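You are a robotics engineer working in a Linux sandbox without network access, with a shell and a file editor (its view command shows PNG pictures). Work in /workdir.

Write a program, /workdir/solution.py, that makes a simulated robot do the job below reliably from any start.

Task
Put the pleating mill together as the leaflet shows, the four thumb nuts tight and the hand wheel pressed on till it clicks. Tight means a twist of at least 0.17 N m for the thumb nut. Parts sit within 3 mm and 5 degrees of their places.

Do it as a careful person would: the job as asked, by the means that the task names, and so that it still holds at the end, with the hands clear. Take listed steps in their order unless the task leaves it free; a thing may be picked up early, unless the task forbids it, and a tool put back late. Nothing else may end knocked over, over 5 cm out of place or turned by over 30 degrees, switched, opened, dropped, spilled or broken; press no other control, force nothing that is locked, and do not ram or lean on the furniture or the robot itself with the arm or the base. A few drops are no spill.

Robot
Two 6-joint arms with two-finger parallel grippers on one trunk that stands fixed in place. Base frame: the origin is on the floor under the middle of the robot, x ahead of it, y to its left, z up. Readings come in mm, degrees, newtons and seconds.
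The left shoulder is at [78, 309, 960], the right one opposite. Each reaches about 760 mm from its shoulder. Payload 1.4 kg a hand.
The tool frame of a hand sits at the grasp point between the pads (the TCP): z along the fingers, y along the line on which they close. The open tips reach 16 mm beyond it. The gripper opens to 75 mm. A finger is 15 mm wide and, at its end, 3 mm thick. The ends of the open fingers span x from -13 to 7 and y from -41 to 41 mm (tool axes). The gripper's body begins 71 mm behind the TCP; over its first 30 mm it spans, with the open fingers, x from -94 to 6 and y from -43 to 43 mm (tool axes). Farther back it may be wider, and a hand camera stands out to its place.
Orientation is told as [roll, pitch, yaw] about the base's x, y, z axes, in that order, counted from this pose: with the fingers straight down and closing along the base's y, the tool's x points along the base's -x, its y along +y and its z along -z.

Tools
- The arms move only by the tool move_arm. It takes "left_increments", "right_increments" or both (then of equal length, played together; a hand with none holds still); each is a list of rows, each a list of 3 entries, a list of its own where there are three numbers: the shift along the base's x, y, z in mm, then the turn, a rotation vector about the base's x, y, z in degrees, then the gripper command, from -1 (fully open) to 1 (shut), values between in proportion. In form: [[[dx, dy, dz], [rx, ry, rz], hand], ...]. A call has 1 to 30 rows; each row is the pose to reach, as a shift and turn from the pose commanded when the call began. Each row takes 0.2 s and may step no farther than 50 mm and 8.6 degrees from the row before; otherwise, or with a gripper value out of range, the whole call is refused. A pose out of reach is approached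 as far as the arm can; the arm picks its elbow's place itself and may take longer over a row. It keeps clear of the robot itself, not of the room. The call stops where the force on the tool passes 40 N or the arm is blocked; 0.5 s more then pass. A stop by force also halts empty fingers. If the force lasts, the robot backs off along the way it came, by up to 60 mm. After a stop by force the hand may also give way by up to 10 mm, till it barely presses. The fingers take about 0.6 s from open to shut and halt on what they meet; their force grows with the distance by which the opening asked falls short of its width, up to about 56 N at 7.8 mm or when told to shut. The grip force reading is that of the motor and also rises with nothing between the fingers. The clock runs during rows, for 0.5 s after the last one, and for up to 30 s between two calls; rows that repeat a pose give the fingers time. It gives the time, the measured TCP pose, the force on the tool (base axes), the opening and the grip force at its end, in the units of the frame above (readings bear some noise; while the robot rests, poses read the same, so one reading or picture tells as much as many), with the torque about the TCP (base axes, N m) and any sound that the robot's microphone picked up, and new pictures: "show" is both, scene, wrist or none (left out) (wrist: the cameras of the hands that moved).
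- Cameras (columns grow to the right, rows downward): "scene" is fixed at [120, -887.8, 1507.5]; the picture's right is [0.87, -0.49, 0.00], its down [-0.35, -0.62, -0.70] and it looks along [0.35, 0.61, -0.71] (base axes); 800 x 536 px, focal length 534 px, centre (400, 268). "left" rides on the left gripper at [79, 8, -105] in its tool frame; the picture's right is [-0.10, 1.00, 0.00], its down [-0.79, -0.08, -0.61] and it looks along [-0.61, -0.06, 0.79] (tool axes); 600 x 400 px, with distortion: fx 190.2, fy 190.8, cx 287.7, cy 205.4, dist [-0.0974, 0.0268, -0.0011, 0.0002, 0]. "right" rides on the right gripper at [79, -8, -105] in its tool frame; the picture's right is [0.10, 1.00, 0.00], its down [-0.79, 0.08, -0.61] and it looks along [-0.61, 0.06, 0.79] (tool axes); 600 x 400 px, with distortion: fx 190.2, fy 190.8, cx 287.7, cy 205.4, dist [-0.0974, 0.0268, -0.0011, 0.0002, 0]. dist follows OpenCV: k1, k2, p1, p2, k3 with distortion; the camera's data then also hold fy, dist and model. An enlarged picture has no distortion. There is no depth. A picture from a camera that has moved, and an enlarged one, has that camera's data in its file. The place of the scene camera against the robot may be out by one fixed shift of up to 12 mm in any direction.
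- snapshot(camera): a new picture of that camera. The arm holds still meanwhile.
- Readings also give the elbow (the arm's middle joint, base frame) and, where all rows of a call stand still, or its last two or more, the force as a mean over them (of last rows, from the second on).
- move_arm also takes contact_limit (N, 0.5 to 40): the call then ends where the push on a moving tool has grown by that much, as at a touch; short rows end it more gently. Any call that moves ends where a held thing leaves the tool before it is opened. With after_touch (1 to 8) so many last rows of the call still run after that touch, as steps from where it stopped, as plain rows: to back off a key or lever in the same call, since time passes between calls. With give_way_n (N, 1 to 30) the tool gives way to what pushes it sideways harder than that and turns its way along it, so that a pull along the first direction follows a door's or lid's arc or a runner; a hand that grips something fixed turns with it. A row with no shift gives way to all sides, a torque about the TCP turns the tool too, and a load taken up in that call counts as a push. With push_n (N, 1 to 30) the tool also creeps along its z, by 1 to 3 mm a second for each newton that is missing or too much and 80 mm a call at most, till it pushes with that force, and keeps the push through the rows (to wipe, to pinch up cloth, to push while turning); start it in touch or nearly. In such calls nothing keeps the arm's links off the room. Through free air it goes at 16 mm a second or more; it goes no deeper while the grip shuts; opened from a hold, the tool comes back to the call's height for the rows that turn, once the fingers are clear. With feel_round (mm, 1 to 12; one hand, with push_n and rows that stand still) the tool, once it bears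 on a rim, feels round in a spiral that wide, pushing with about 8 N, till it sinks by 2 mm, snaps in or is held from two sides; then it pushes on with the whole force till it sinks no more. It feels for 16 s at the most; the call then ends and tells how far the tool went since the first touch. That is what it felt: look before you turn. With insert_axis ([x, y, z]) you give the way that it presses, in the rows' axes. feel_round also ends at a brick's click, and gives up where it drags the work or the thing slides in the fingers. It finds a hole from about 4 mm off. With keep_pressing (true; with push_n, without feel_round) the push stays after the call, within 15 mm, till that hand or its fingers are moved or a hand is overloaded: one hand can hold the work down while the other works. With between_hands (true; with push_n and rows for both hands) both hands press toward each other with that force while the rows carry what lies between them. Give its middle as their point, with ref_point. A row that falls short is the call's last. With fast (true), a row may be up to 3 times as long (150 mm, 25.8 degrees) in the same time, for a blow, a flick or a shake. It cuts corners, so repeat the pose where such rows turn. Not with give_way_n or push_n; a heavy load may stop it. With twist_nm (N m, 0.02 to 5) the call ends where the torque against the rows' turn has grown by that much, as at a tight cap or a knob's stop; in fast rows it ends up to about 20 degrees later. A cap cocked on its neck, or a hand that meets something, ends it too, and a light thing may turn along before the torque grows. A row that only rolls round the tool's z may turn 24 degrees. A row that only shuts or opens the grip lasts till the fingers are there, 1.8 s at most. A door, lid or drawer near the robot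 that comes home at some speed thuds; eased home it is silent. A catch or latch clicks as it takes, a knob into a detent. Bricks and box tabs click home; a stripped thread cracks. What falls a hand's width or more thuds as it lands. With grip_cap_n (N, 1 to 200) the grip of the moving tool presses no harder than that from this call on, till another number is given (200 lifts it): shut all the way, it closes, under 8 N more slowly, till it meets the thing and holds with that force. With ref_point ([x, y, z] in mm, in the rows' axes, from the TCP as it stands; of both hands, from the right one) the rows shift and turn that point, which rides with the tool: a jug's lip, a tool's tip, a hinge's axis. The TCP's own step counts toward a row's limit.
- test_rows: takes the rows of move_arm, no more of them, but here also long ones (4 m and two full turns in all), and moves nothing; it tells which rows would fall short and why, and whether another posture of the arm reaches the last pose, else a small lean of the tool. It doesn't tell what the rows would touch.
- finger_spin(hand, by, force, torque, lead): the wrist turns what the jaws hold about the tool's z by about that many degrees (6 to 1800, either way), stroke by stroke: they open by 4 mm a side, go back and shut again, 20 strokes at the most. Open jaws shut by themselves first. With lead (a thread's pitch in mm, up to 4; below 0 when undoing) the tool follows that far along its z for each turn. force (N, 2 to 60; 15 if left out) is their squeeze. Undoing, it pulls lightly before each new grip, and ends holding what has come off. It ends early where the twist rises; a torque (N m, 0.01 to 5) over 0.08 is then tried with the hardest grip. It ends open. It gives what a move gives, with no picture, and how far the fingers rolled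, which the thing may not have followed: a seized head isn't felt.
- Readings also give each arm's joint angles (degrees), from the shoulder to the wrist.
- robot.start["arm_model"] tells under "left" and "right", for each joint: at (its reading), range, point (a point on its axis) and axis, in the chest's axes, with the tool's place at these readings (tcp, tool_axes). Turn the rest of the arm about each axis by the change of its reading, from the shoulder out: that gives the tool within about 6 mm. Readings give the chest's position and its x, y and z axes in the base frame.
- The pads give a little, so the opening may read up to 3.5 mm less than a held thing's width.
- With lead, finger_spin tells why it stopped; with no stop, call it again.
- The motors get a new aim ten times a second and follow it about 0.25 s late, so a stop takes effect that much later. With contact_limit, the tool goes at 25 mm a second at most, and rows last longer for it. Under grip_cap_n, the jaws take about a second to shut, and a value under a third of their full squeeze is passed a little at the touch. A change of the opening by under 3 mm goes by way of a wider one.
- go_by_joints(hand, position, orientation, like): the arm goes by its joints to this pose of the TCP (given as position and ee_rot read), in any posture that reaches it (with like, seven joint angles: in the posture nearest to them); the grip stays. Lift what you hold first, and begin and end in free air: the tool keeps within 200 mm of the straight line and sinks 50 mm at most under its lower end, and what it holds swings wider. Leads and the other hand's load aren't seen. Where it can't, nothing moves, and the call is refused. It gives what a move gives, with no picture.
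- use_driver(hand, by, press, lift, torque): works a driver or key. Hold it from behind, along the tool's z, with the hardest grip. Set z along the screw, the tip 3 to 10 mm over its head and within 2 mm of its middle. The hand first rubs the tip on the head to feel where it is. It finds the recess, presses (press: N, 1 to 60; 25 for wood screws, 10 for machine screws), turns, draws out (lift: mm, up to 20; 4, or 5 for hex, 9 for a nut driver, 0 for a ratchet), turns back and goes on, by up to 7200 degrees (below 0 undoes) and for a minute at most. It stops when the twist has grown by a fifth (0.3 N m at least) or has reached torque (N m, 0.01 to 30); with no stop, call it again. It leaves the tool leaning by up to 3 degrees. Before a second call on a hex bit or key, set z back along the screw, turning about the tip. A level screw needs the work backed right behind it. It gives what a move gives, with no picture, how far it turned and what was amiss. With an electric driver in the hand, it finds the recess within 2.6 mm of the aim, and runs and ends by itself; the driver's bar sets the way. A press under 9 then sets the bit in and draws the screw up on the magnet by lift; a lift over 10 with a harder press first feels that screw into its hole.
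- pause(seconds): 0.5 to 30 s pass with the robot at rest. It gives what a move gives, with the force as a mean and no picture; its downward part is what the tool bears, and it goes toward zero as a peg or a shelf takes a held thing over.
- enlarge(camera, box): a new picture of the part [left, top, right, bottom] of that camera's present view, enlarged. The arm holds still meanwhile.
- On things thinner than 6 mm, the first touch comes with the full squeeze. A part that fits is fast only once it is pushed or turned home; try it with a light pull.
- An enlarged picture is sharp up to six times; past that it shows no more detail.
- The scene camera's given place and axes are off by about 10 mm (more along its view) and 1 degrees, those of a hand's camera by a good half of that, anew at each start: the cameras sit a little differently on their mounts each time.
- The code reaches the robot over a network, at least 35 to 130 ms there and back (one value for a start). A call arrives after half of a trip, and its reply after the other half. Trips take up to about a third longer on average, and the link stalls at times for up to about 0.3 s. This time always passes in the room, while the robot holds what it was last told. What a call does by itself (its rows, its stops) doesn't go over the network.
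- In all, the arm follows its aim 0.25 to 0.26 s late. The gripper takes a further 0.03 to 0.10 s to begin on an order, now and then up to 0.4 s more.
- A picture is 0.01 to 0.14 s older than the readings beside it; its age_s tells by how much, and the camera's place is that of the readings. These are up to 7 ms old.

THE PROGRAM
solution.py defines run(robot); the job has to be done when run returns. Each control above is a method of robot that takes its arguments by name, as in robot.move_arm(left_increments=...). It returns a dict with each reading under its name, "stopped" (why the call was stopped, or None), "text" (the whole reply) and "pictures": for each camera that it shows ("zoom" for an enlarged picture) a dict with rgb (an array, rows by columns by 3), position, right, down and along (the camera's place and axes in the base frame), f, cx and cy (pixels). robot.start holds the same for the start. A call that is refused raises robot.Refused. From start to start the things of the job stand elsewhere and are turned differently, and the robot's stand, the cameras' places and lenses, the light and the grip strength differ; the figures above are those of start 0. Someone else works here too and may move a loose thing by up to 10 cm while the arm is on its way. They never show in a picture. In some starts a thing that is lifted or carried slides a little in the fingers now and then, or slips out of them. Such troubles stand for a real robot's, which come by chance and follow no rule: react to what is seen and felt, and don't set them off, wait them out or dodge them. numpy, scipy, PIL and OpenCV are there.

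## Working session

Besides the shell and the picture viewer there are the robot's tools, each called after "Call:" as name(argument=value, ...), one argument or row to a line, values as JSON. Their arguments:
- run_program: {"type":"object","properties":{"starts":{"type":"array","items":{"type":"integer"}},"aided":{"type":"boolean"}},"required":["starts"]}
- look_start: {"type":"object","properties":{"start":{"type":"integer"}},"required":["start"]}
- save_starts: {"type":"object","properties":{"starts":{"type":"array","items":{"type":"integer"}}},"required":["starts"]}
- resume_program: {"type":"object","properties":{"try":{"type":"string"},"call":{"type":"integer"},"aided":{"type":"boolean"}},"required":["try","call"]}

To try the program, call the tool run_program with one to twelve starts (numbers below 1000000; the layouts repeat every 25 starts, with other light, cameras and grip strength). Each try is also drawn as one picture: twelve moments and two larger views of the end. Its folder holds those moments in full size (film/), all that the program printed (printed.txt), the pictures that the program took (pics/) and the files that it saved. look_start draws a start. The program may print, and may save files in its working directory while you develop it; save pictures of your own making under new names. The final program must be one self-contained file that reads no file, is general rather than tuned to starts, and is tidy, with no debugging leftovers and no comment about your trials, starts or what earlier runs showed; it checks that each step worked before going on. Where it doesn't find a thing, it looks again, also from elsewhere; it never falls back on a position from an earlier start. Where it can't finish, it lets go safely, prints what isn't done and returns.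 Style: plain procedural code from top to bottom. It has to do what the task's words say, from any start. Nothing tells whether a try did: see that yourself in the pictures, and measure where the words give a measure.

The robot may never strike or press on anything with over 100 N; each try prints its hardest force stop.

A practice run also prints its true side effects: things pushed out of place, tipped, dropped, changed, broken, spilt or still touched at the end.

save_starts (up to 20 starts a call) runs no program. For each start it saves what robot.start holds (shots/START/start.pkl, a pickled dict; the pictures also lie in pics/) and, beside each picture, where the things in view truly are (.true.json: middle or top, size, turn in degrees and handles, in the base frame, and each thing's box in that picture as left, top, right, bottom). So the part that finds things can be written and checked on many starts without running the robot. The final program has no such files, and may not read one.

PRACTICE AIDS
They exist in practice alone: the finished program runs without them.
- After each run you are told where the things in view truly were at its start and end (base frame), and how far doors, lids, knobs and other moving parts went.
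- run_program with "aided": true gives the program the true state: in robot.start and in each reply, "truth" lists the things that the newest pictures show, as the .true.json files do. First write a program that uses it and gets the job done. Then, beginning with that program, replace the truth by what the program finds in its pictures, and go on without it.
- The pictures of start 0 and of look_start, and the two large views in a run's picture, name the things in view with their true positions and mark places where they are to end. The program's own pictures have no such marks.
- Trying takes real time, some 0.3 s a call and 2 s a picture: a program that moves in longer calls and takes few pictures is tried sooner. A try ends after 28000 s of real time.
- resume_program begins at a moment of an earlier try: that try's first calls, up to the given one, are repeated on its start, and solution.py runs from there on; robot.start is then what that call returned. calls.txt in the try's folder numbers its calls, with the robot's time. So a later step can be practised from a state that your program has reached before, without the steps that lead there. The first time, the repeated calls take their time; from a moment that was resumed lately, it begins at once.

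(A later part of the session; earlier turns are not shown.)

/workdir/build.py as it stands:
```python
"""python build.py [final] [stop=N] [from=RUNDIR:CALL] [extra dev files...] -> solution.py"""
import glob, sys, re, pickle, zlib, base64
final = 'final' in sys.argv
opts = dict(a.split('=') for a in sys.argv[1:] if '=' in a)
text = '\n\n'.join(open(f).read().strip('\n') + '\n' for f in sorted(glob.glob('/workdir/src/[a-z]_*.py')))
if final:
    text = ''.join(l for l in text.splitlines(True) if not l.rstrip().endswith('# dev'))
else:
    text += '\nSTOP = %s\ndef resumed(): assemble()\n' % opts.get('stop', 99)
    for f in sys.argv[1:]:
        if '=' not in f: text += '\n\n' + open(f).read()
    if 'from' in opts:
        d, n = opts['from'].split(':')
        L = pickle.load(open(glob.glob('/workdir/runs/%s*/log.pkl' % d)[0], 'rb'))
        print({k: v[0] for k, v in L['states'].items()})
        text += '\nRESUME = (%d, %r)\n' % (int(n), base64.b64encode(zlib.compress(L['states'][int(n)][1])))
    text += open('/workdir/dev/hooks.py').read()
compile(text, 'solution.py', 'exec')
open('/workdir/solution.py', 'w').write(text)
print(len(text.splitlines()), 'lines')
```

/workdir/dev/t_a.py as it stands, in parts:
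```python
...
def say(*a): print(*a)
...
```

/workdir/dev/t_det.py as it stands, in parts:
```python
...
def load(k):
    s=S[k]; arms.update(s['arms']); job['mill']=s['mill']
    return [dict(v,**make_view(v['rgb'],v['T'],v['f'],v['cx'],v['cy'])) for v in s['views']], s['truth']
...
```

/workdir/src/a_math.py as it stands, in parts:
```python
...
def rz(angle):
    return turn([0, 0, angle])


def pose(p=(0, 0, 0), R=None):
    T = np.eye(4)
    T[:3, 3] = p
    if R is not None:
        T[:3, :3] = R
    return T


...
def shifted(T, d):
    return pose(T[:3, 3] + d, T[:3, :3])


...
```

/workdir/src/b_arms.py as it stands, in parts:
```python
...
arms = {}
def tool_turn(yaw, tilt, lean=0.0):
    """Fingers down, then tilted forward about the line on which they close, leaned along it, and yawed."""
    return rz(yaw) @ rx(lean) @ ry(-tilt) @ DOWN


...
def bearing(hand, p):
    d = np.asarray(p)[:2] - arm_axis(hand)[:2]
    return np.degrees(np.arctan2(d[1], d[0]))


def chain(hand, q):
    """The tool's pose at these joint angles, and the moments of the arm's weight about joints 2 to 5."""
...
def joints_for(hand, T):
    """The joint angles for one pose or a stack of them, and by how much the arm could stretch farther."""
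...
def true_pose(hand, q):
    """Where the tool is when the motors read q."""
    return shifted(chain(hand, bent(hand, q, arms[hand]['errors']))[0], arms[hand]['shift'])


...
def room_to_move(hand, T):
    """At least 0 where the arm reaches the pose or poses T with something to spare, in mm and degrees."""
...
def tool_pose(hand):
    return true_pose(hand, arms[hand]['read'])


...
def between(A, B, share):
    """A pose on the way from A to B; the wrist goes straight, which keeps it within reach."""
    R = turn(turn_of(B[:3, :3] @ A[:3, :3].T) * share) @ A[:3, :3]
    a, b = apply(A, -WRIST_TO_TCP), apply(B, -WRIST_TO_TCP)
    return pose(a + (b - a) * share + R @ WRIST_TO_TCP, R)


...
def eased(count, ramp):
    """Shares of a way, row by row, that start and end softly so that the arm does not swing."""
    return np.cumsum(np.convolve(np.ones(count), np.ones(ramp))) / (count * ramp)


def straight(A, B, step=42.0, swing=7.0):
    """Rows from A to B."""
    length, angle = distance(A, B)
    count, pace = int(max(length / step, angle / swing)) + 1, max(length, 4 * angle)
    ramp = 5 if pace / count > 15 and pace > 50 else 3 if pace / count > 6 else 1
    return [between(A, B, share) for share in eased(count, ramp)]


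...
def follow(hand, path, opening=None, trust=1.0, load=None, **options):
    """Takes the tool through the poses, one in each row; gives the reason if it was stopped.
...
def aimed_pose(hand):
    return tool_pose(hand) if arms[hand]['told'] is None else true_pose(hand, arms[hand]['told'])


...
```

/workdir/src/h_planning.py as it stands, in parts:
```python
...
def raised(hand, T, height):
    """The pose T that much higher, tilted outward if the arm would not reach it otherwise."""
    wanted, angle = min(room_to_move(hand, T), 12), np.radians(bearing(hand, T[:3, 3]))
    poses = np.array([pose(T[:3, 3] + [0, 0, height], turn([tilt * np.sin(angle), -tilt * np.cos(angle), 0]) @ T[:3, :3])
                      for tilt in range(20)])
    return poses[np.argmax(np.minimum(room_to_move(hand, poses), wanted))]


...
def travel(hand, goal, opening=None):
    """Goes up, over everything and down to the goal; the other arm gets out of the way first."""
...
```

```bash
cd /workdir; grep '^ *[0-9]* c[0-9]' runs/025_start29/say.txt | grep -v ' down \| mill \| held \| t: ' | awk '/MARK thumb/{f=1} f' | cut -c1-170 | head -100
```

```text
 958 c561 v28 MARK thumb nut
 958 c561 v28 PLAN right True 8.22 23.20 [ 3.51  0.   19.62] [(array([334.08,  64.21, 739.75]), 24), (array([481.38, -26.14, 850.62]), 24)] [np.float64(43.2), np.float64(
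 965 c563 v29 recheck thumb nut [-0.67  3.98  0.15 -0.02 -0.01  0.  ] 0.57 [0.57 1.   1.  ]
 968 c565 v30 recheck thumb nut [ 1.3  -0.72  0.26 -0.    0.    0.  ] 0.36 [0.36 1.   1.  ]
 972 c567 v30 at grasp [-0.88 -1.12 -1.18  0.25  0.02 -0.24] [2.3, 3.2, -2.0]
 973 c568 v30 shut 22.60 51.30
 975 c569 v30 lifted [-0.82 -0.91 27.75]
 982 c576 v35 line up [ 1.02 -0.35 -1.3  -0.03 -0.19 -0.4 ] 1.12
 987 c578 v35 lower -4.00 [-0.56  0.28  0.55  0.14  0.11 -0.08] [3.2, 2.3, 3.4]
 987 c580 v37 ON [-0.22  0.44  0.16 -0.66  0.18  0.01]
 987 c580 v37 range -152.00 20.00
 993 c581 v37 first [ 0.02 -1.3  -0.81  1.74  0.5   0.56] [3.6, 3.3, 3.0] [0.02, 0.09, 0.01] 22.50 50.90 []
 993 c583 v39 ON [-0.08  0.16 -0.8  -0.26  0.15  0.62]
 996 c585 v39 open [-0.4  -0.99  0.42  2.3   0.46 -0.05] [5.1, 4.4, 0.3] [0.0, 0.03, 0.04] 35.80 0.00 []
1001 c586 v39 ready [ 0.85 -1.58 -0.29  0.56  0.05  0.37] [4.2, 2.4, 0.7] [-0.04, -0.02, -0.04] 35.80 0.10 []
1001 c588 v41 NUT [-0.1   0.03 -0.25 -0.13 -0.19 -0.  ] 0.31 93
1004 c590 v41 shut [ 0.2  -1.07 -0.69 -0.2  -0.07 -0.29] [2.0, 0.2, 0.2] [0.09, 0.0, -0.04] 22.50 14.70 []
1010 c591 v41 turned [ 1.96 -3.04 -1.21 -1.   -0.41 -0.01] [3.9, 4.6, -0.3] [0.13, -0.11, -0.01] 21.90 12.50 []
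1016 c593 v41 ready [ 0.23 -2.21  2.6   0.57  0.5  -0.03] [-11.3, -6.3, -1.2] [0.05, -0.04, 0.02] 35.90 0.00 []
1016 c594 v42 drift 2.53
1018 c597 v44 NUT [-0.07  0.04 -0.76 -0.09 -0.09 -0.  ] 0.32 93
1021 c599 v44 shut [-0.24 -0.41 -1.65 -0.12  0.12 -0.01] [-6.8, -3.9, 0.2] [0.02, -0.02, 0.04] 22.00 14.90 []
1027 c600 v44 turned [ 1.06 -3.24 -1.61 -0.52 -0.37  0.52] [7.8, 6.9, 1.0] [-0.01, 0.26, 0.09] 22.10 14.10 []
1034 c602 v44 ready [ 1.35 -0.98  0.26  0.63  0.6  -0.4 ] [-3.3, -2.0, -0.9] [-0.03, -0.02, 0.02] 35.90 0.10 []
1034 c604 v46 NUT [-0.09 -0.02 -1.39 -0.14 -0.1   0.  ] 0.31 93
1036 c606 v46 shut [ 0.56 -0.76 -1.62 -0.26 -0.08  0.32] [6.4, 2.2, 0.3] [0.12, -0.11, 0.02] 23.10 19.90 []
1042 c607 v46 turned [ 1.47 -2.48 -3.07 -0.73 -0.49  0.66] [-8.8, -7.2, 0.3] [-0.03, -0.04, 0.04] 22.50 18.70 []
1049 c609 v46 ready [ 0.98 -2.56  0.6   0.77  0.44 -0.39] [-5.3, -2.1, 0.6] [0.01, 0.0, -0.03] 35.60 0.10 []
1049 c611 v48 NUT [-0.08  0.02 -1.95 -0.12 -0.04  0.  ] 0.34 93
1052 c613 v48 shut [ 0.31 -0.55 -1.63 -0.11  0.12 -0.01] [4.9, 0.9, 0.1] [0.04, 0.01, 0.02] 23.30 19.80 []
1058 c614 v48 turned [ 1.84 -4.3  -2.3  -1.   -0.51  0.25] [2.9, 1.1, -0.4] [0.11, -0.01, 0.07] 23.30 20.20 []
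1064 c616 v48 ready [ 0.24 -1.74 -0.26  0.47  0.39 -0.27] [-5.2, -2.1, -0.5] [-0.02, -0.01, -0.01] 36.30 0.00 []
1064 c618 v50 NUT [-0.01  0.02 -2.58 -0.18 -0.08 -0.  ] 0.33 93
1068 c620 v50 shut [-0.09 -0.47 -2.08 -0.33  0.18 -0.06] [-8.8, -5.7, -0.8] [0.04, 0.01, 0.02] 23.50 19.30 []
1073 c621 v50 turned [ 1.44 -4.29 -3.08 -0.87 -0.67  0.18] [-9.0, -7.6, 0.1] [0.21, -0.13, 0.05] 23.40 19.10 []
1080 c623 v50 ready [ 1.08 -2.84  0.78  0.61  0.23 -0.16] [-9.5, -4.1, -0.8] [-0.02, 0.0, -0.07] 36.00 0.00 []
1080 c625 v52 NUT [-0.11 -0.   -3.31 -0.12 -0.16  0.  ] 0.32 93
1084 c627 v52 shut [-0.35  1.12 -1.93 -0.28 -0.18 -0.02] [-8.3, -4.0, 0.7] [0.01, 0.06, -0.06] 22.70 14.90 []
1089 c628 v52 turned [ 1.69 -3.95 -2.59 -0.81 -0.59  0.52] [-3.4, -3.1, -0.9] [0.21, -0.07, 0.0] 22.00 13.10 []
1096 c630 v52 ready [-1.66 -1.49  0.31  0.31  0.19  0.06] [-8.6, -4.7, -0.2] [-0.01, -0.04, -0.04] 36.00 0.20 []
1096 c632 v54 NUT [-0.04  0.01 -3.58 -0.1  -0.04 -0.  ] 0.33 93
1099 c634 v54 shut [ 1.01  0.07 -0.28 -0.02  0.14 -0.12] [2.3, -0.5, 0.5] [0.03, -0.04, 0.0] 22.40 9.80 []
1105 c635 v54 turned [ 0.72 -2.91 -0.75 -0.92 -0.5   0.45] [3.1, 4.0, 1.6] [0.08, 0.03, 0.08] 21.80 8.80 []
1111 c637 v54 ready [ 2.03 -2.01  0.53  0.62  0.6  -0.6 ] [-10.1, -4.0, -1.3] [-0.04, -0.06, -0.05] 36.00 0.00 []
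1111 c639 v56 NUT [ 0.01  0.02 -4.4  -0.14 -0.1  -0.  ] 0.32 93
1114 c641 v56 shut [-0.25 -0.23 -0.98 -0.07 -0.05  0.21] [3.3, 1.1, 0.8] [-0.05, 0.08, -0.01] 22.60 14.50 []
1120 c642 v56 turned [ 1.36 -3.27 -1.85 -0.74 -0.4   0.6 ] [7.7, 7.0, 2.3] [-0.02, 0.21, 0.02] 22.40 13.50 []
1127 c644 v56 ready [ 1.12 -3.89  1.04  0.55  0.5  -0.63] [-9.2, -4.3, -0.8] [0.06, 0.0, 0.0] 36.50 0.10 []
1127 c646 v58 NUT [ 0.   -0.02 -4.97 -0.15 -0.06  0.  ] 0.33 93
1130 c648 v58 shut [-0.27 -1.1  -2.08 -0.26 -0.17  0.08] [-10.9, -4.8, -0.5] [0.04, -0.1, -0.08] 23.10 20.10 []
1136 c649 v58 turned [ 1.46 -4.23 -2.13 -1.03 -0.52  0.75] [2.5, 0.7, 0.2] [-0.06, 0.2, 0.08] 22.60 18.90 []
1143 c651 v58 ready [ 0.83 -2.6  -1.51  0.86  0.54 -0.45] [-8.5, -4.5, -1.5] [0.06, -0.03, 0.01] 35.90 0.00 []
1143 c653 v60 NUT [ 0.02 -0.04 -6.49 -0.02 -0.06  0.  ] 0.33 82
1146 c655 v60 shut [ 0.15 -2.21 -0.99 -0.31  0.09 -0.2 ] [-10.5, -4.9, 0.0] [-0.08, -0.01, 0.05] 23.10 19.90 []
1154 c656 v60 turned [ 1.29 -0.55 -0.82 -0.25 -0.44  0.8 ] [2.7, 2.4, -0.2] [0.09, 0.0, 0.08] 22.10 15.20 []
1160 c658 v60 ready [ 0.87  2.08 -0.83  0.2   0.54 -0.37] [8.3, 3.4, 1.2] [0.03, 0.03, 0.04] 36.50 0.10 []
1160 c659 v61 drift 3.85
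1162 c662 v63 NUT [ 0.    0.01 -6.68 -0.08 -0.04 -0.  ] 0.33 82
1165 c664 v63 shut [-0.62  0.48 -0.35 -0.24  0.29  0.18] [0.2, 0.4, 0.1] [0.05, 0.06, 0.05] 22.20 9.70 []
1174 c665 v63 turned [ 0.96  1.04 -0.21  0.29 -0.56  0.55] [3.2, 3.3, 0.0] [-0.02, -0.02, 0.04] 22.40 16.70 []
1180 c667 v63 ready [-0.09  0.31 -0.04 -0.01 -0.04 -0.2 ] [7.8, 4.2, 1.0] [-0.08, 0.01, -0.06] 35.70 0.00 []
1180 c669 v65 NUT [-0.09 -0.12 -6.71  0.07 -0.03  0.  ] 0.34 82
1183 c671 v65 shut [-0.48  0.03 -0.78 -0.14  0.21 -0.07] [-4.6, -1.3, 0.6] [0.05, -0.09, -0.02] 21.70 15.90 []
1192 c672 v65 turned [ 1.95 -0.87 -1.49  0.12 -0.03  0.88] [-7.3, -5.7, 0.3] [0.01, 0.0, 0.13] 22.60 18.80 []
1199 c674 v65 ready [-0.44  0.89 -1.44 -0.03  0.05 -0.26] [8.7, 4.5, 2.4] [0.04, 0.01, 0.09] 35.60 0.00 []
1199 c675 v66 drift 2.92
1200 c678 v68 NUT [-0.08 -0.11 -6.47 -0.01 -0.11  0.  ] 0.34 82
1204 c680 v68 shut [-0.06  0.64  0.56 -0.01 -0.04 -0.2 ] [2.8, 1.0, 1.3] [0.06, -0.04, -0.07] 21.80 12.00 []
1213 c681 v68 turned [-0.38  7.3  -0.58  0.73  0.3  -0.25] [4.2, 3.2, 0.6] [-0.03, 0.06, -0.04] 22.70 10.90 []
1214 c682 v68   rest [-0.07  7.6  -0.88  0.67 -0.07 -0.42] [-2.1, -2.3, -0.5] [0.0, 0.02, -0.06] 22.50 14.30 []
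1221 c684 v68 ready [ 0.86 -0.83  2.76  0.02  0.69  0.22] [-5.2, -1.9, -0.7] [-0.01, -0.01, -0.04] 36.40 0.10 []
1221 c686 v70 NUT [ 0.15  0.07 -6.3  -0.14  0.02  0.  ] 0.29 82
1224 c688 v70 shut [-0.16  0.17 -0.54 -0.3  -0.18 -0.32] [0.2, 0.1, 0.1] [0.07, -0.1, -0.02] 21.80 14.10 []
1232 c689 v70 turned [ 1.45 -1.66 -1.25  0.11 -0.67  0.69] [-8.9, -8.4, 1.0] [0.18, -0.09, 0.18] 23.00 18.30 []
1238 c691 v70 ready [ 0.18  0.48 -0.69 -0.19  0.48 -0.25] [11.6, 5.7, 1.5] [0.04, 0.0, -0.08] 35.80 0.00 []
1238 c692 v71 drift 3.67
1240 c695 v73 NUT [ 0.07 -0.05 -6.48 -0.03 -0.02 -0.  ] 0.28 82
1243 c697 v73 shut [-0.65  0.71  0.17 -0.14  0.21 -0.07] [2.2, -0.4, 0.2] [0.1, -0.06, 0.0] 22.30 12.30 []
1251 c698 v73 turned [ 1.82  0.16 -0.01  0.03 -0.23  0.89] [-3.0, -3.3, 0.5] [0.03, 0.15, 0.09] 23.00 17.30 []
1258 c700 v73 ready [ 1.22  1.03 -1.9  -0.03  0.05 -0.36] [-9.4, -4.0, -0.9] [0.04, 0.02, -0.02] 36.00 0.10 []
1258 c701 v74 drift 3.16
1259 c704 v76 NUT [ 0.07  0.01 -6.34 -0.11 -0.06  0.  ] 0.29 82
1262 c706 v76 shut [-0.14  0.48 -0.89 -0.1  -0.06  0.01] [8.7, 4.0, 0.1] [-0.11, 0.16, 0.04] 22.20 14.40 []
1271 c707 v76 turned [ 1.43 -0.47 -1.41  0.3  -0.84  1.02] [-7.9, -8.4, -0.2] [0.24, -0.08, 0.19] 23.10 18.00 []
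1278 c709 v76 ready [ 1.2  -2.06 -0.75 -0.27  0.28 -0.62] [-11.0, -5.1, -0.8] [0.03, 0.0, -0.03] 35.90 0.00 []
1278 c711 v78 NUT [-0.13 -0.1  -6.3   0.03 -0.16  0.  ] 0.28 82
1281 c713 v78 shut [-0.33  0.76  0.56 -0.22  0.11 -0.  ] [-0.1, 0.1, -0.5] [-0.03, 0.06, -0.07] 22.40 14.60 []
1289 c714 v78 turned [ 1.72  0.08 -0.41  0.05 -0.6   1.13] [-9.0, -9.0, 1.0] [0.04, -0.09, 0.22] 22.70 18.10 []
1296 c716 v78 ready [-0.64  0.49 -1.11  0.15  0.25 -0.39] [-10.5, -4.8, -0.6] [0.07, -0.06, 0.04] 36.20 0.00 []
1296 c718 v80 NUT [ 0.11  0.05 -6.14 -0.06 -0.01  0.  ] 0.28 82
1299 c720 v80 shut [ 0.04 -1.06 -0.32 -0.14  0.12 -0.31] [-9.1, -4.2, -0.3] [0.08, -0.12, -0.07] 22.30 14.50 []
1308 c721 v80 turned [ 1.14  1.37 -0.04  0.17 -0.67  1.1 ] [-3.4, -4.1, -0.1] [0.02, 0.03, 0.15] 23.00 17.70 []
1314 c723 v80 ready [ 0.73  0.04 -1.07 -0.37  0.09 -0.6 ] [-6.3, -4.0, -0.6] [0.06, 0.01, -0.03] 36.30 0.10 []
1314 c725 v82 NUT [ 0.12  0.01 -6.18 -0.03 -0.01 -0.  ] 0.27 82
1317 c727 v82 shut [ 0.13 -0.29  1.22 -0.03  0.23 -0.08] [-0.1, 0.4, -0.4] [0.0, -0.07, -0.05] 22.70 14.70 []
1324 c728 v82 turned [-10.64   7.35   2.9    1.51   1.91  42.16] [-0.1, -0.9, 0.4] [-0.02, -0.09, -0.01] 20.20 0.10 []
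1326 c729 v82   rest [-10.64   7.35   2.9    1.51   1.91  42.16] [0.3, -0.3, 0.1] [-0.02, -0.05, -0.02] 20.20 0.20 []
1331 c731 v82 ready [-0.44  2.69  1.72 -0.06  0.31 -0.04] [9.4, 5.7, 0.7] [-0.04, 0.02, -0.05] 35.90 0.10 []
1331 c733 v84 NUT [ 0.24  0.04 -6.32 -0.06  0.12 -0.  ] 0.32 82
1334 c735 v84 shut [-0.99  0.03  0.06 -0.01  0.23  0.32] [-9.8, -4.3, 0.2] [0.05, -0.19, -0.09] 22.70 15.20 []
```

```bash
cd /workdir
cat > dev/x_c.py <<'E'
def resumed():
    hand='right'; rng=np.random.default_rng(0)
    for goal in (true_pose(hand,np.array([40,49.7,64,60,103,-94.])), pose([500,-200,850],tool_turn(0,20)), pose([640,-330,800],tool_turn(0,40))):
        goal=shifted(goal,[0,0,25])
        travel(hand,goal); say('goal',goal[:3,3],arms[hand]['read'],room_to_move(hand,goal))
        R=rz(-bearing(hand,goal[:3,3]))
        for name,rise,k,n,ramp in (('a',7,1,3,2),('b',14,1.6,3,2),('c',14,1.6,6,3),('d',22,2.4,4,2),('e',10,1.3,1,1)):
            E=[]
            for i in range(7):
                T=shifted(goal,rng.normal(0,1.2,3))
                above=chain(hand,joints_for(hand,raised(hand,T,rise))[0]+k*np.array([.55,0,0,0,.5,.5]))[0]
                follow(hand,straight(aimed_pose(hand),above)+[between(above,T,s) for s in [0,*eased(n,ramp)]],trust=0)
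                E.append(R@(tool_pose(hand)-T)[:3,3])
            say(name,np.mean(E,0),np.std(E,0,ddof=1))
E
python build.py from=022_start29:484 dev/x_c.py >/dev/null
```

```text
(no output)
```

Call:
resume_program(
  try="022_start29",
  call=484,
)

```text
start 29: the program ran to its end; ended at 1083 s after 109 calls; force stops 0; side effects: none; picture: runs/026_start29/film.png
truly, at the start (base frame, mm): steel roller middle [559.0, -219.0, 743.0], turned 6.0 degrees; brass roller middle [616.0, -211.0, 745.0], turned 1.0 degrees; slotted cheek middle [430.0, 259.0, 749.0], turned -82.0 degrees; pressure bar middle [433.0, 182.0, 726.0], turned 129.0 degrees; side guide middle [487.0, 322.0, 728.0], turned -118.0 degrees; slotted cheek middle [360.0, 14.0, 749.0], turned 106.0 degrees; pressure bar middle [610.0, 137.0, 726.0], turned 160.0 degrees; side guide middle [536.0, 205.0, 728.0], turned 15.0 degrees; feed block middle [596.0, 384.0, 738.0], turned 58.0 degrees; catch tray middle [644.0, -71.0, 731.0], turned 102.0 degrees; top plate middle [397.0, -276.0, 732.0], turned -177.0 degrees; die spring middle [436.0, 413.0, 730.0], turned -149.0 degrees; die spring middle [473.0, -93.0, 730.0], turned 159.0 degrees; die spring middle [708.0, 136.0, 730.0], turned -22.0 degrees; die spring middle [603.0, 205.0, 730.0], turned 70.0 degrees; hand wheel middle [496.0, -212.0, 747.0], turned 112.0 degrees
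truly, at the end (base frame, mm): steel roller middle [506.0, 13.0, 756.0], turned 0.0 degrees; brass roller middle [506.0, 19.0, 782.0], turned 180.0 degrees; slotted cheek middle [505.0, -24.0, 761.0], turned -90.0 degrees; pressure bar middle [505.0, 62.0, 795.0], turned 90.0 degrees; side guide middle [461.0, 43.0, 776.0], turned -90.0 degrees; slotted cheek middle [506.0, 63.0, 761.0], turned 90.0 degrees; pressure bar middle [505.0, -24.0, 798.0], turned 90.0 degrees; side guide middle [461.0, -3.0, 776.0], turned 90.0 degrees; feed block middle [461.0, 20.0, 750.0], turned 90.0 degrees; catch tray middle [558.0, 19.0, 746.0], turned 90.0 degrees; top plate middle [397.0, -276.0, 732.0], turned -177.0 degrees; die spring middle [532.0, 63.0, 811.0], turned -80.0 degrees; die spring middle [531.0, -23.0, 814.0], turned 121.0 degrees; die spring middle [708.0, 136.0, 730.0], turned -22.0 degrees; die spring middle [494.0, 60.0, 809.0], turned 96.0 degrees; hand wheel middle [497.0, -212.0, 747.0], turned 1.0 degrees
wall 204 cpu 5 views 0
```

```bash
cd /workdir; cat runs/026_start29/say.txt | cut -c1-170
```

```text
 830 c486 v0 goal [499.84 -49.31 882.52] [ 40.1   49.8   58.07  66.19 102.99 -93.88] 25.47
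 846 c493 v0 a [-0.56 -0.21 -1.95] [0.58 0.5  1.69]
 862 c500 v0 b [ 0.28  0.34 -0.21] [0.72 0.57 1.73]
 883 c507 v0 c [-0.37 -0.47 -1.03] [0.66 0.6  1.58]
 900 c514 v0 d [-0.27 -1.18 -1.92] [1.03 0.34 1.51]
 912 c521 v0 e [-0.07  0.27 -1.13] [1.28 0.55 1.93]
 917 c522 v0 goal [ 500. -200.  875.] [13.46 30.01 90.27 35.97 93.89 15.05] 83.51
 933 c529 v0 a [-0.3  -1.23  1.43] [0.6  0.41 0.93]
 948 c536 v0 b [-0.12 -0.81  1.63] [0.69 0.61 0.41]
 970 c543 v0 c [ 0.3  -1.02  1.87] [0.71 0.57 0.78]
 987 c550 v0 d [ 0.36 -1.02  1.75] [0.52 0.66 0.78]
 999 c557 v0 e [ 0.58 -1.06  1.61] [0.97 0.71 0.68]
1001 c558 v0 goal [ 640. -330.  825.] [-3.64 46.94 79.99  8.69 87.25 -0.46] 65.31
1017 c565 v0 a [-0.33  0.48  0.74] [0.6  0.46 0.97]
1033 c572 v0 b [-0.59  0.07  1.16] [0.4  0.73 0.87]
1054 c579 v0 c [-0.64  0.26  0.85] [0.76 0.75 1.05]
1071 c586 v0 d [-0.59  0.45  0.22] [0.74 0.22 0.72]
1083 c593 v0 e [0.52 1.05 1.15] [0.67 0.71 1.09]
```

```bash
cd /workdir; python - <<'E'
import pickle,glob,collections,re
K=collections.Counter(); 
for d in ['022_start36','022_start29','022_start26','025_start29']:
    L=pickle.load(open('/workdir/runs/%s/log.pkl'%d,'rb'))
    for i,c in enumerate(L['calls']):
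        K.update(c[2].keys())
        for l in (c[3] or '').split('\n'):
            if not re.match(r'(left_|right_|t:|chest|right joints|left joints)',l) and c[0]!='enlarge': K['TXT '+re.sub(r'[-\d.]+','#',l)[:150]]+=1
for k,v in K.items(): print(v,k)
E
grep '!!' runs/02*/say.txt | cut -c1-250 | head
```

```text
1337 stopped
12 2.38 times; it has an f, cx and cy of its own
805 t
805 left_position
805 left_ee_rot
805 left_force
805 left_wrist_torque
805 left_grip_width
805 left_grasp_force
805 left_joint angles
805 left_elbow
805 right_position
805 right_ee_rot
805 right_force
805 right_wrist_torque
805 right_grip_width
805 right_grasp_force
805 right_joint angles
805 right_elbow
273 left joints allow a turn about the tool's z of
805 chest position
805 chest axes
463 right joints allow a turn about the tool's z of
174 left_mean force
174 right_mean force
42 1.82 times; it has an f, cx and cy of its own
1 2.17 times; it has an f, cx and cy of its own
1 2.45 times; it has an f, cx and cy of its own
9 2.68 times; it has an f, cx and cy of its own
4 3.52 times; it has an f, cx and cy of its own
4 2.59 times; it has an f, cx and cy of its own
7 2.23 times; it has an f, cx and cy of its own
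2 2.19 times; it has an f, cx and cy of its own
1 2.91 times; it has an f, cx and cy of its own
2 2.84 times; it has an f, cx and cy of its own
1 2.62 times; it has an f, cx and cy of its own
4 1.53 times; it has an f, cx and cy of its own
4 5.20 times; it has an f, cx and cy of its own
3 5.17 times; it has an f, cx and cy of its own
1 5.35 times; it has an f, cx and cy of its own
1 3.70 times; it has an f, cx and cy of its own
2 4.02 times; it has an f, cx and cy of its own
1 5.30 times; it has an f, cx and cy of its own
2 2.48 times; it has an f, cx and cy of its own
1 3.82 times; it has an f, cx and cy of its own
1 5.28 times; it has an f, cx and cy of its own
2 5.13 times; it has an f, cx and cy of its own
1 5.66 times; it has an f, cx and cy of its own
6 5.21 times; it has an f, cx and cy of its own
3 5.37 times; it has an f, cx and cy of its own
2 4.67 times; it has an f, cx and cy of its own
1 4.33 times; it has an f, cx and cy of its own
1 4.14 times; it has an f, cx and cy of its own
3 1.86 times; it has an f, cx and cy of its own
4 2.82 times; it has an f, cx and cy of its own
1 3.13 times; it has an f, cx and cy of its own
1 3.04 times; it has an f, cx and cy of its own
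2 1.69 times; it has an f, cx and cy of its own
2 2.94 times; it has an f, cx and cy of its own
2 1.62 times; it has an f, cx and cy of its own
1 1.60 times; it has an f, cx and cy of its own
1 1.57 times; it has an f, cx and cy of its own
1 2.57 times; it has an f, cx and cy of its own
3 2.60 times; it has an f, cx and cy of its own
1 3.29 times; it has an f, cx and cy of its own
1 heard
1 TXT heard: thud, thud
4 1.72 times; it has an f, cx and cy of its own
1 5.88 times; it has an f, cx and cy of its own
1 5.54 times; it has an f, cx and cy of its own
3 4.79 times; it has an f, cx and cy of its own
2 3.84 times; it has an f, cx and cy of its own
2 5.51 times; it has an f, cx and cy of its own
1 4.93 times; it has an f, cx and cy of its own
1 2.01 times; it has an f, cx and cy of its own
1 2.83 times; it has an f, cx and cy of its own
1 1.56 times; it has an f, cx and cy of its own
3 2.26 times; it has an f, cx and cy of its own
1 5.82 times; it has an f, cx and cy of its own
1 4.22 times; it has an f, cx and cy of its own
2 2.87 times; it has an f, cx and cy of its own
1 4.78 times; it has an f, cx and cy of its own
2 5.08 times; it has an f, cx and cy of its own
2 2.03 times; it has an f, cx and cy of its own
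1 1.59 times; it has an f, cx and cy of its own
3 1.91 times; it has an f, cx and cy of its own
1 2.42 times; it has an f, cx and cy of its own
3 2.73 times; it has an f, cx and cy of its own
1 2.44 times; it has an f, cx and cy of its own
1 2.05 times; it has an f, cx and cy of its own
1 2.40 times; it has an f, cx and cy of its own
1 3.03 times; it has an f, cx and cy of its own
2 1.76 times; it has an f, cx and cy of its own
1 3.34 times; it has an f, cx and cy of its own
3 4.82 times; it has an f, cx and cy of its own
2 5.10 times; it has an f, cx and cy of its own
1 5.24 times; it has an f, cx and cy of its own
1 4.39 times; it has an f, cx and cy of its own
2 2.97 times; it has an f, cx and cy of its own
1 5.32 times; it has an f, cx and cy of its own
1 3.62 times; it has an f, cx and cy of its own
2 2.53 times; it has an f, cx and cy of its own
2 5.18 times; it has an f, cx and cy of its own
1 5.31 times; it has an f, cx and cy of its own
1 3.37 times; it has an f, cx and cy of its own
9 2.70 times; it has an f, cx and cy of its own
3 2.71 times; it has an f, cx and cy of its own
1 2.14 times; it has an f, cx and cy of its own
6 1.74 times; it has an f, cx and cy of its own
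4 1.95 times; it has an f, cx and cy of its own
1 2.76 times; it has an f, cx and cy of its own
1 2.77 times; it has an f, cx and cy of its own
1 1.70 times; it has an f, cx and cy of its own
2 2.79 times; it has an f, cx and cy of its own
5 1.68 times; it has an f, cx and cy of its own
54 1.47 times; it has an f, cx and cy of its own
1 1.55 times; it has an f, cx and cy of its own
2 1.93 times; it has an f, cx and cy of its own
10 1.46 times; it has an f, cx and cy of its own
6 1.94 times; it has an f, cx and cy of its own
5 1.73 times; it has an f, cx and cy of its own
3 2.00 times; it has an f, cx and cy of its own
2 2.34 times; it has an f, cx and cy of its own
2 2.33 times; it has an f, cx and cy of its own
1 2.32 times; it has an f, cx and cy of its own
1 3.20 times; it has an f, cx and cy of its own
3 3.76 times; it has an f, cx and cy of its own
3 2.30 times; it has an f, cx and cy of its own
2 2.37 times; it has an f, cx and cy of its own
1 2.31 times; it has an f, cx and cy of its own
1 4.35 times; it has an f, cx and cy of its own
1 5.04 times; it has an f, cx and cy of its own
2 2.25 times; it has an f, cx and cy of its own
5 5.01 times; it has an f, cx and cy of its own
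4 2.22 times; it has an f, cx and cy of its own
1 2.27 times; it has an f, cx and cy of its own
3 2.74 times; it has an f, cx and cy of its own
1 4.98 times; it has an f, cx and cy of its own
16 5.86 times; it has an f, cx and cy of its own
1 2.21 times; it has an f, cx and cy of its own
2 4.95 times; it has an f, cx and cy of its own
2 2.16 times; it has an f, cx and cy of its own
2 2.24 times; it has an f, cx and cy of its own
1 3.01 times; it has an f, cx and cy of its own
1 3.44 times; it has an f, cx and cy of its own
1 2.07 times; it has an f, cx and cy of its own
1 2.50 times; it has an f, cx and cy of its own
1 3.25 times; it has an f, cx and cy of its own
1 3.68 times; it has an f, cx and cy of its own
3 4.10 times; it has an f, cx and cy of its own
1 2.10 times; it has an f, cx and cy of its own
1 3.58 times; it has an f, cx and cy of its own
1 3.99 times; it has an f, cx and cy of its own
3 5.06 times; it has an f, cx and cy of its own
1 5.12 times; it has an f, cx and cy of its own
1 5.40 times; it has an f, cx and cy of its own
5 5.92 times; it has an f, cx and cy of its own
1 1.54 times; it has an f, cx and cy of its own
2 1.48 times; it has an f, cx and cy of its own
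2 1.99 times; it has an f, cx and cy of its own
2 4.28 times; it has an f, cx and cy of its own
1 5.36 times; it has an f, cx and cy of its own
8 5.07 times; it has an f, cx and cy of its own
5 5.85 times; it has an f, cx and cy of its own
1 2.12 times; it has an f, cx and cy of its own
4 2.11 times; it has an f, cx and cy of its own
4 1.96 times; it has an f, cx and cy of its own
1 2.93 times; it has an f, cx and cy of its own
1 5.87 times; it has an f, cx and cy of its own
1 2.67 times; it has an f, cx and cy of its own
1 4.55 times; it has an f, cx and cy of its own
1 1.92 times; it has an f, cx and cy of its own
2 1.75 times; it has an f, cx and cy of its own
8 5.93 times; it has an f, cx and cy of its own
1 1.97 times; it has an f, cx and cy of its own
2 2.75 times; it has an f, cx and cy of its own
2 2.64 times; it has an f, cx and cy of its own
1 2.54 times; it has an f, cx and cy of its own
1 3.17 times; it has an f, cx and cy of its own
1 5.62 times; it has an f, cx and cy of its own
1 3.72 times; it has an f, cx and cy of its own
1 4.86 times; it has an f, cx and cy of its own
1 3.10 times; it has an f, cx and cy of its own
2 1.81 times; it has an f, cx and cy of its own
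1 3.75 times; it has an f, cx and cy of its own
1 3.14 times; it has an f, cx and cy of its own
1 5.69 times; it has an f, cx and cy of its own
1 4.97 times; it has an f, cx and cy of its own
1 4.52 times; it has an f, cx and cy of its own
1 4.27 times; it has an f, cx and cy of its own
1 5.09 times; it has an f, cx and cy of its own
1 5.73 times; it has an f, cx and cy of its own
1 2.51 times; it has an f, cx and cy of its own
2 2.63 times; it has an f, cx and cy of its own
3 2.78 times; it has an f, cx and cy of its own
1 1.49 times; it has an f, cx and cy of its own
2 1.85 times; it has an f, cx and cy of its own
1 2.56 times; it has an f, cx and cy of its own
1 2.88 times; it has an f, cx and cy of its own
1 2.65 times; it has an f, cx and cy of its own
2 2.86 times; it has an f, cx and cy of its own
1 1.65 times; it has an f, cx and cy of its own
1 1.87 times; it has an f, cx and cy of its own
1 1.88 times; it has an f, cx and cy of its own
2 2.36 times; it has an f, cx and cy of its own
2 1.80 times; it has an f, cx and cy of its own
2 1.50 times; it has an f, cx and cy of its own
5 1.78 times; it has an f, cx and cy of its own
1 2.46 times; it has an f, cx and cy of its own
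3 1.71 times; it has an f, cx and cy of its own
2 2.72 times; it has an f, cx and cy of its own
2 1.67 times; it has an f, cx and cy of its own
1 2.95 times; it has an f, cx and cy of its own
1 4.54 times; it has an f, cx and cy of its own
1 3.90 times; it has an f, cx and cy of its own
2 4.48 times; it has an f, cx and cy of its own
1 1.84 times; it has an f, cx and cy of its own
1 1.52 times; it has an f, cx and cy of its own
1 3.92 times; it has an f, cx and cy of its own
3 4.63 times; it has an f, cx and cy of its own
13 4.65 times; it has an f, cx and cy of its own
1 4.70 times; it has an f, cx and cy of its own
1 4.76 times; it has an f, cx and cy of its own
1 4.88 times; it has an f, cx and cy of its own
1 4.89 times; it has an f, cx and cy of its own
2 4.59 times; it has an f, cx and cy of its own
1 stopped in row 25 (right hand)
3 TXT stopped in row # (right hand): the held thing left the tool; the commanded pose is now the measured one
1 4.71 times; it has an f, cx and cy of its own
1 4.64 times; it has an f, cx and cy of its own
1 stopped in row 20 (right hand)
1 stopped in row 23 (right hand)
1 4.49 times; it has an f, cx and cy of its own
runs/025_start29/say.txt:1204 c681 v68 !! move_arm stopped in row 25 (right hand): the held thing left the tool; the commanded pose is now the measured one None None
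runs/025_start29/say.txt:1317 c728 v82 !! move_arm stopped in row 20 (right hand): the held thing left the tool; the commanded pose is now the measured one None None
runs/025_start29/say.txt:1334 c736 v84 !! move_arm stopped in row 23 (right hand): the held thing left the tool; the commanded pose is now the measured one None None
```

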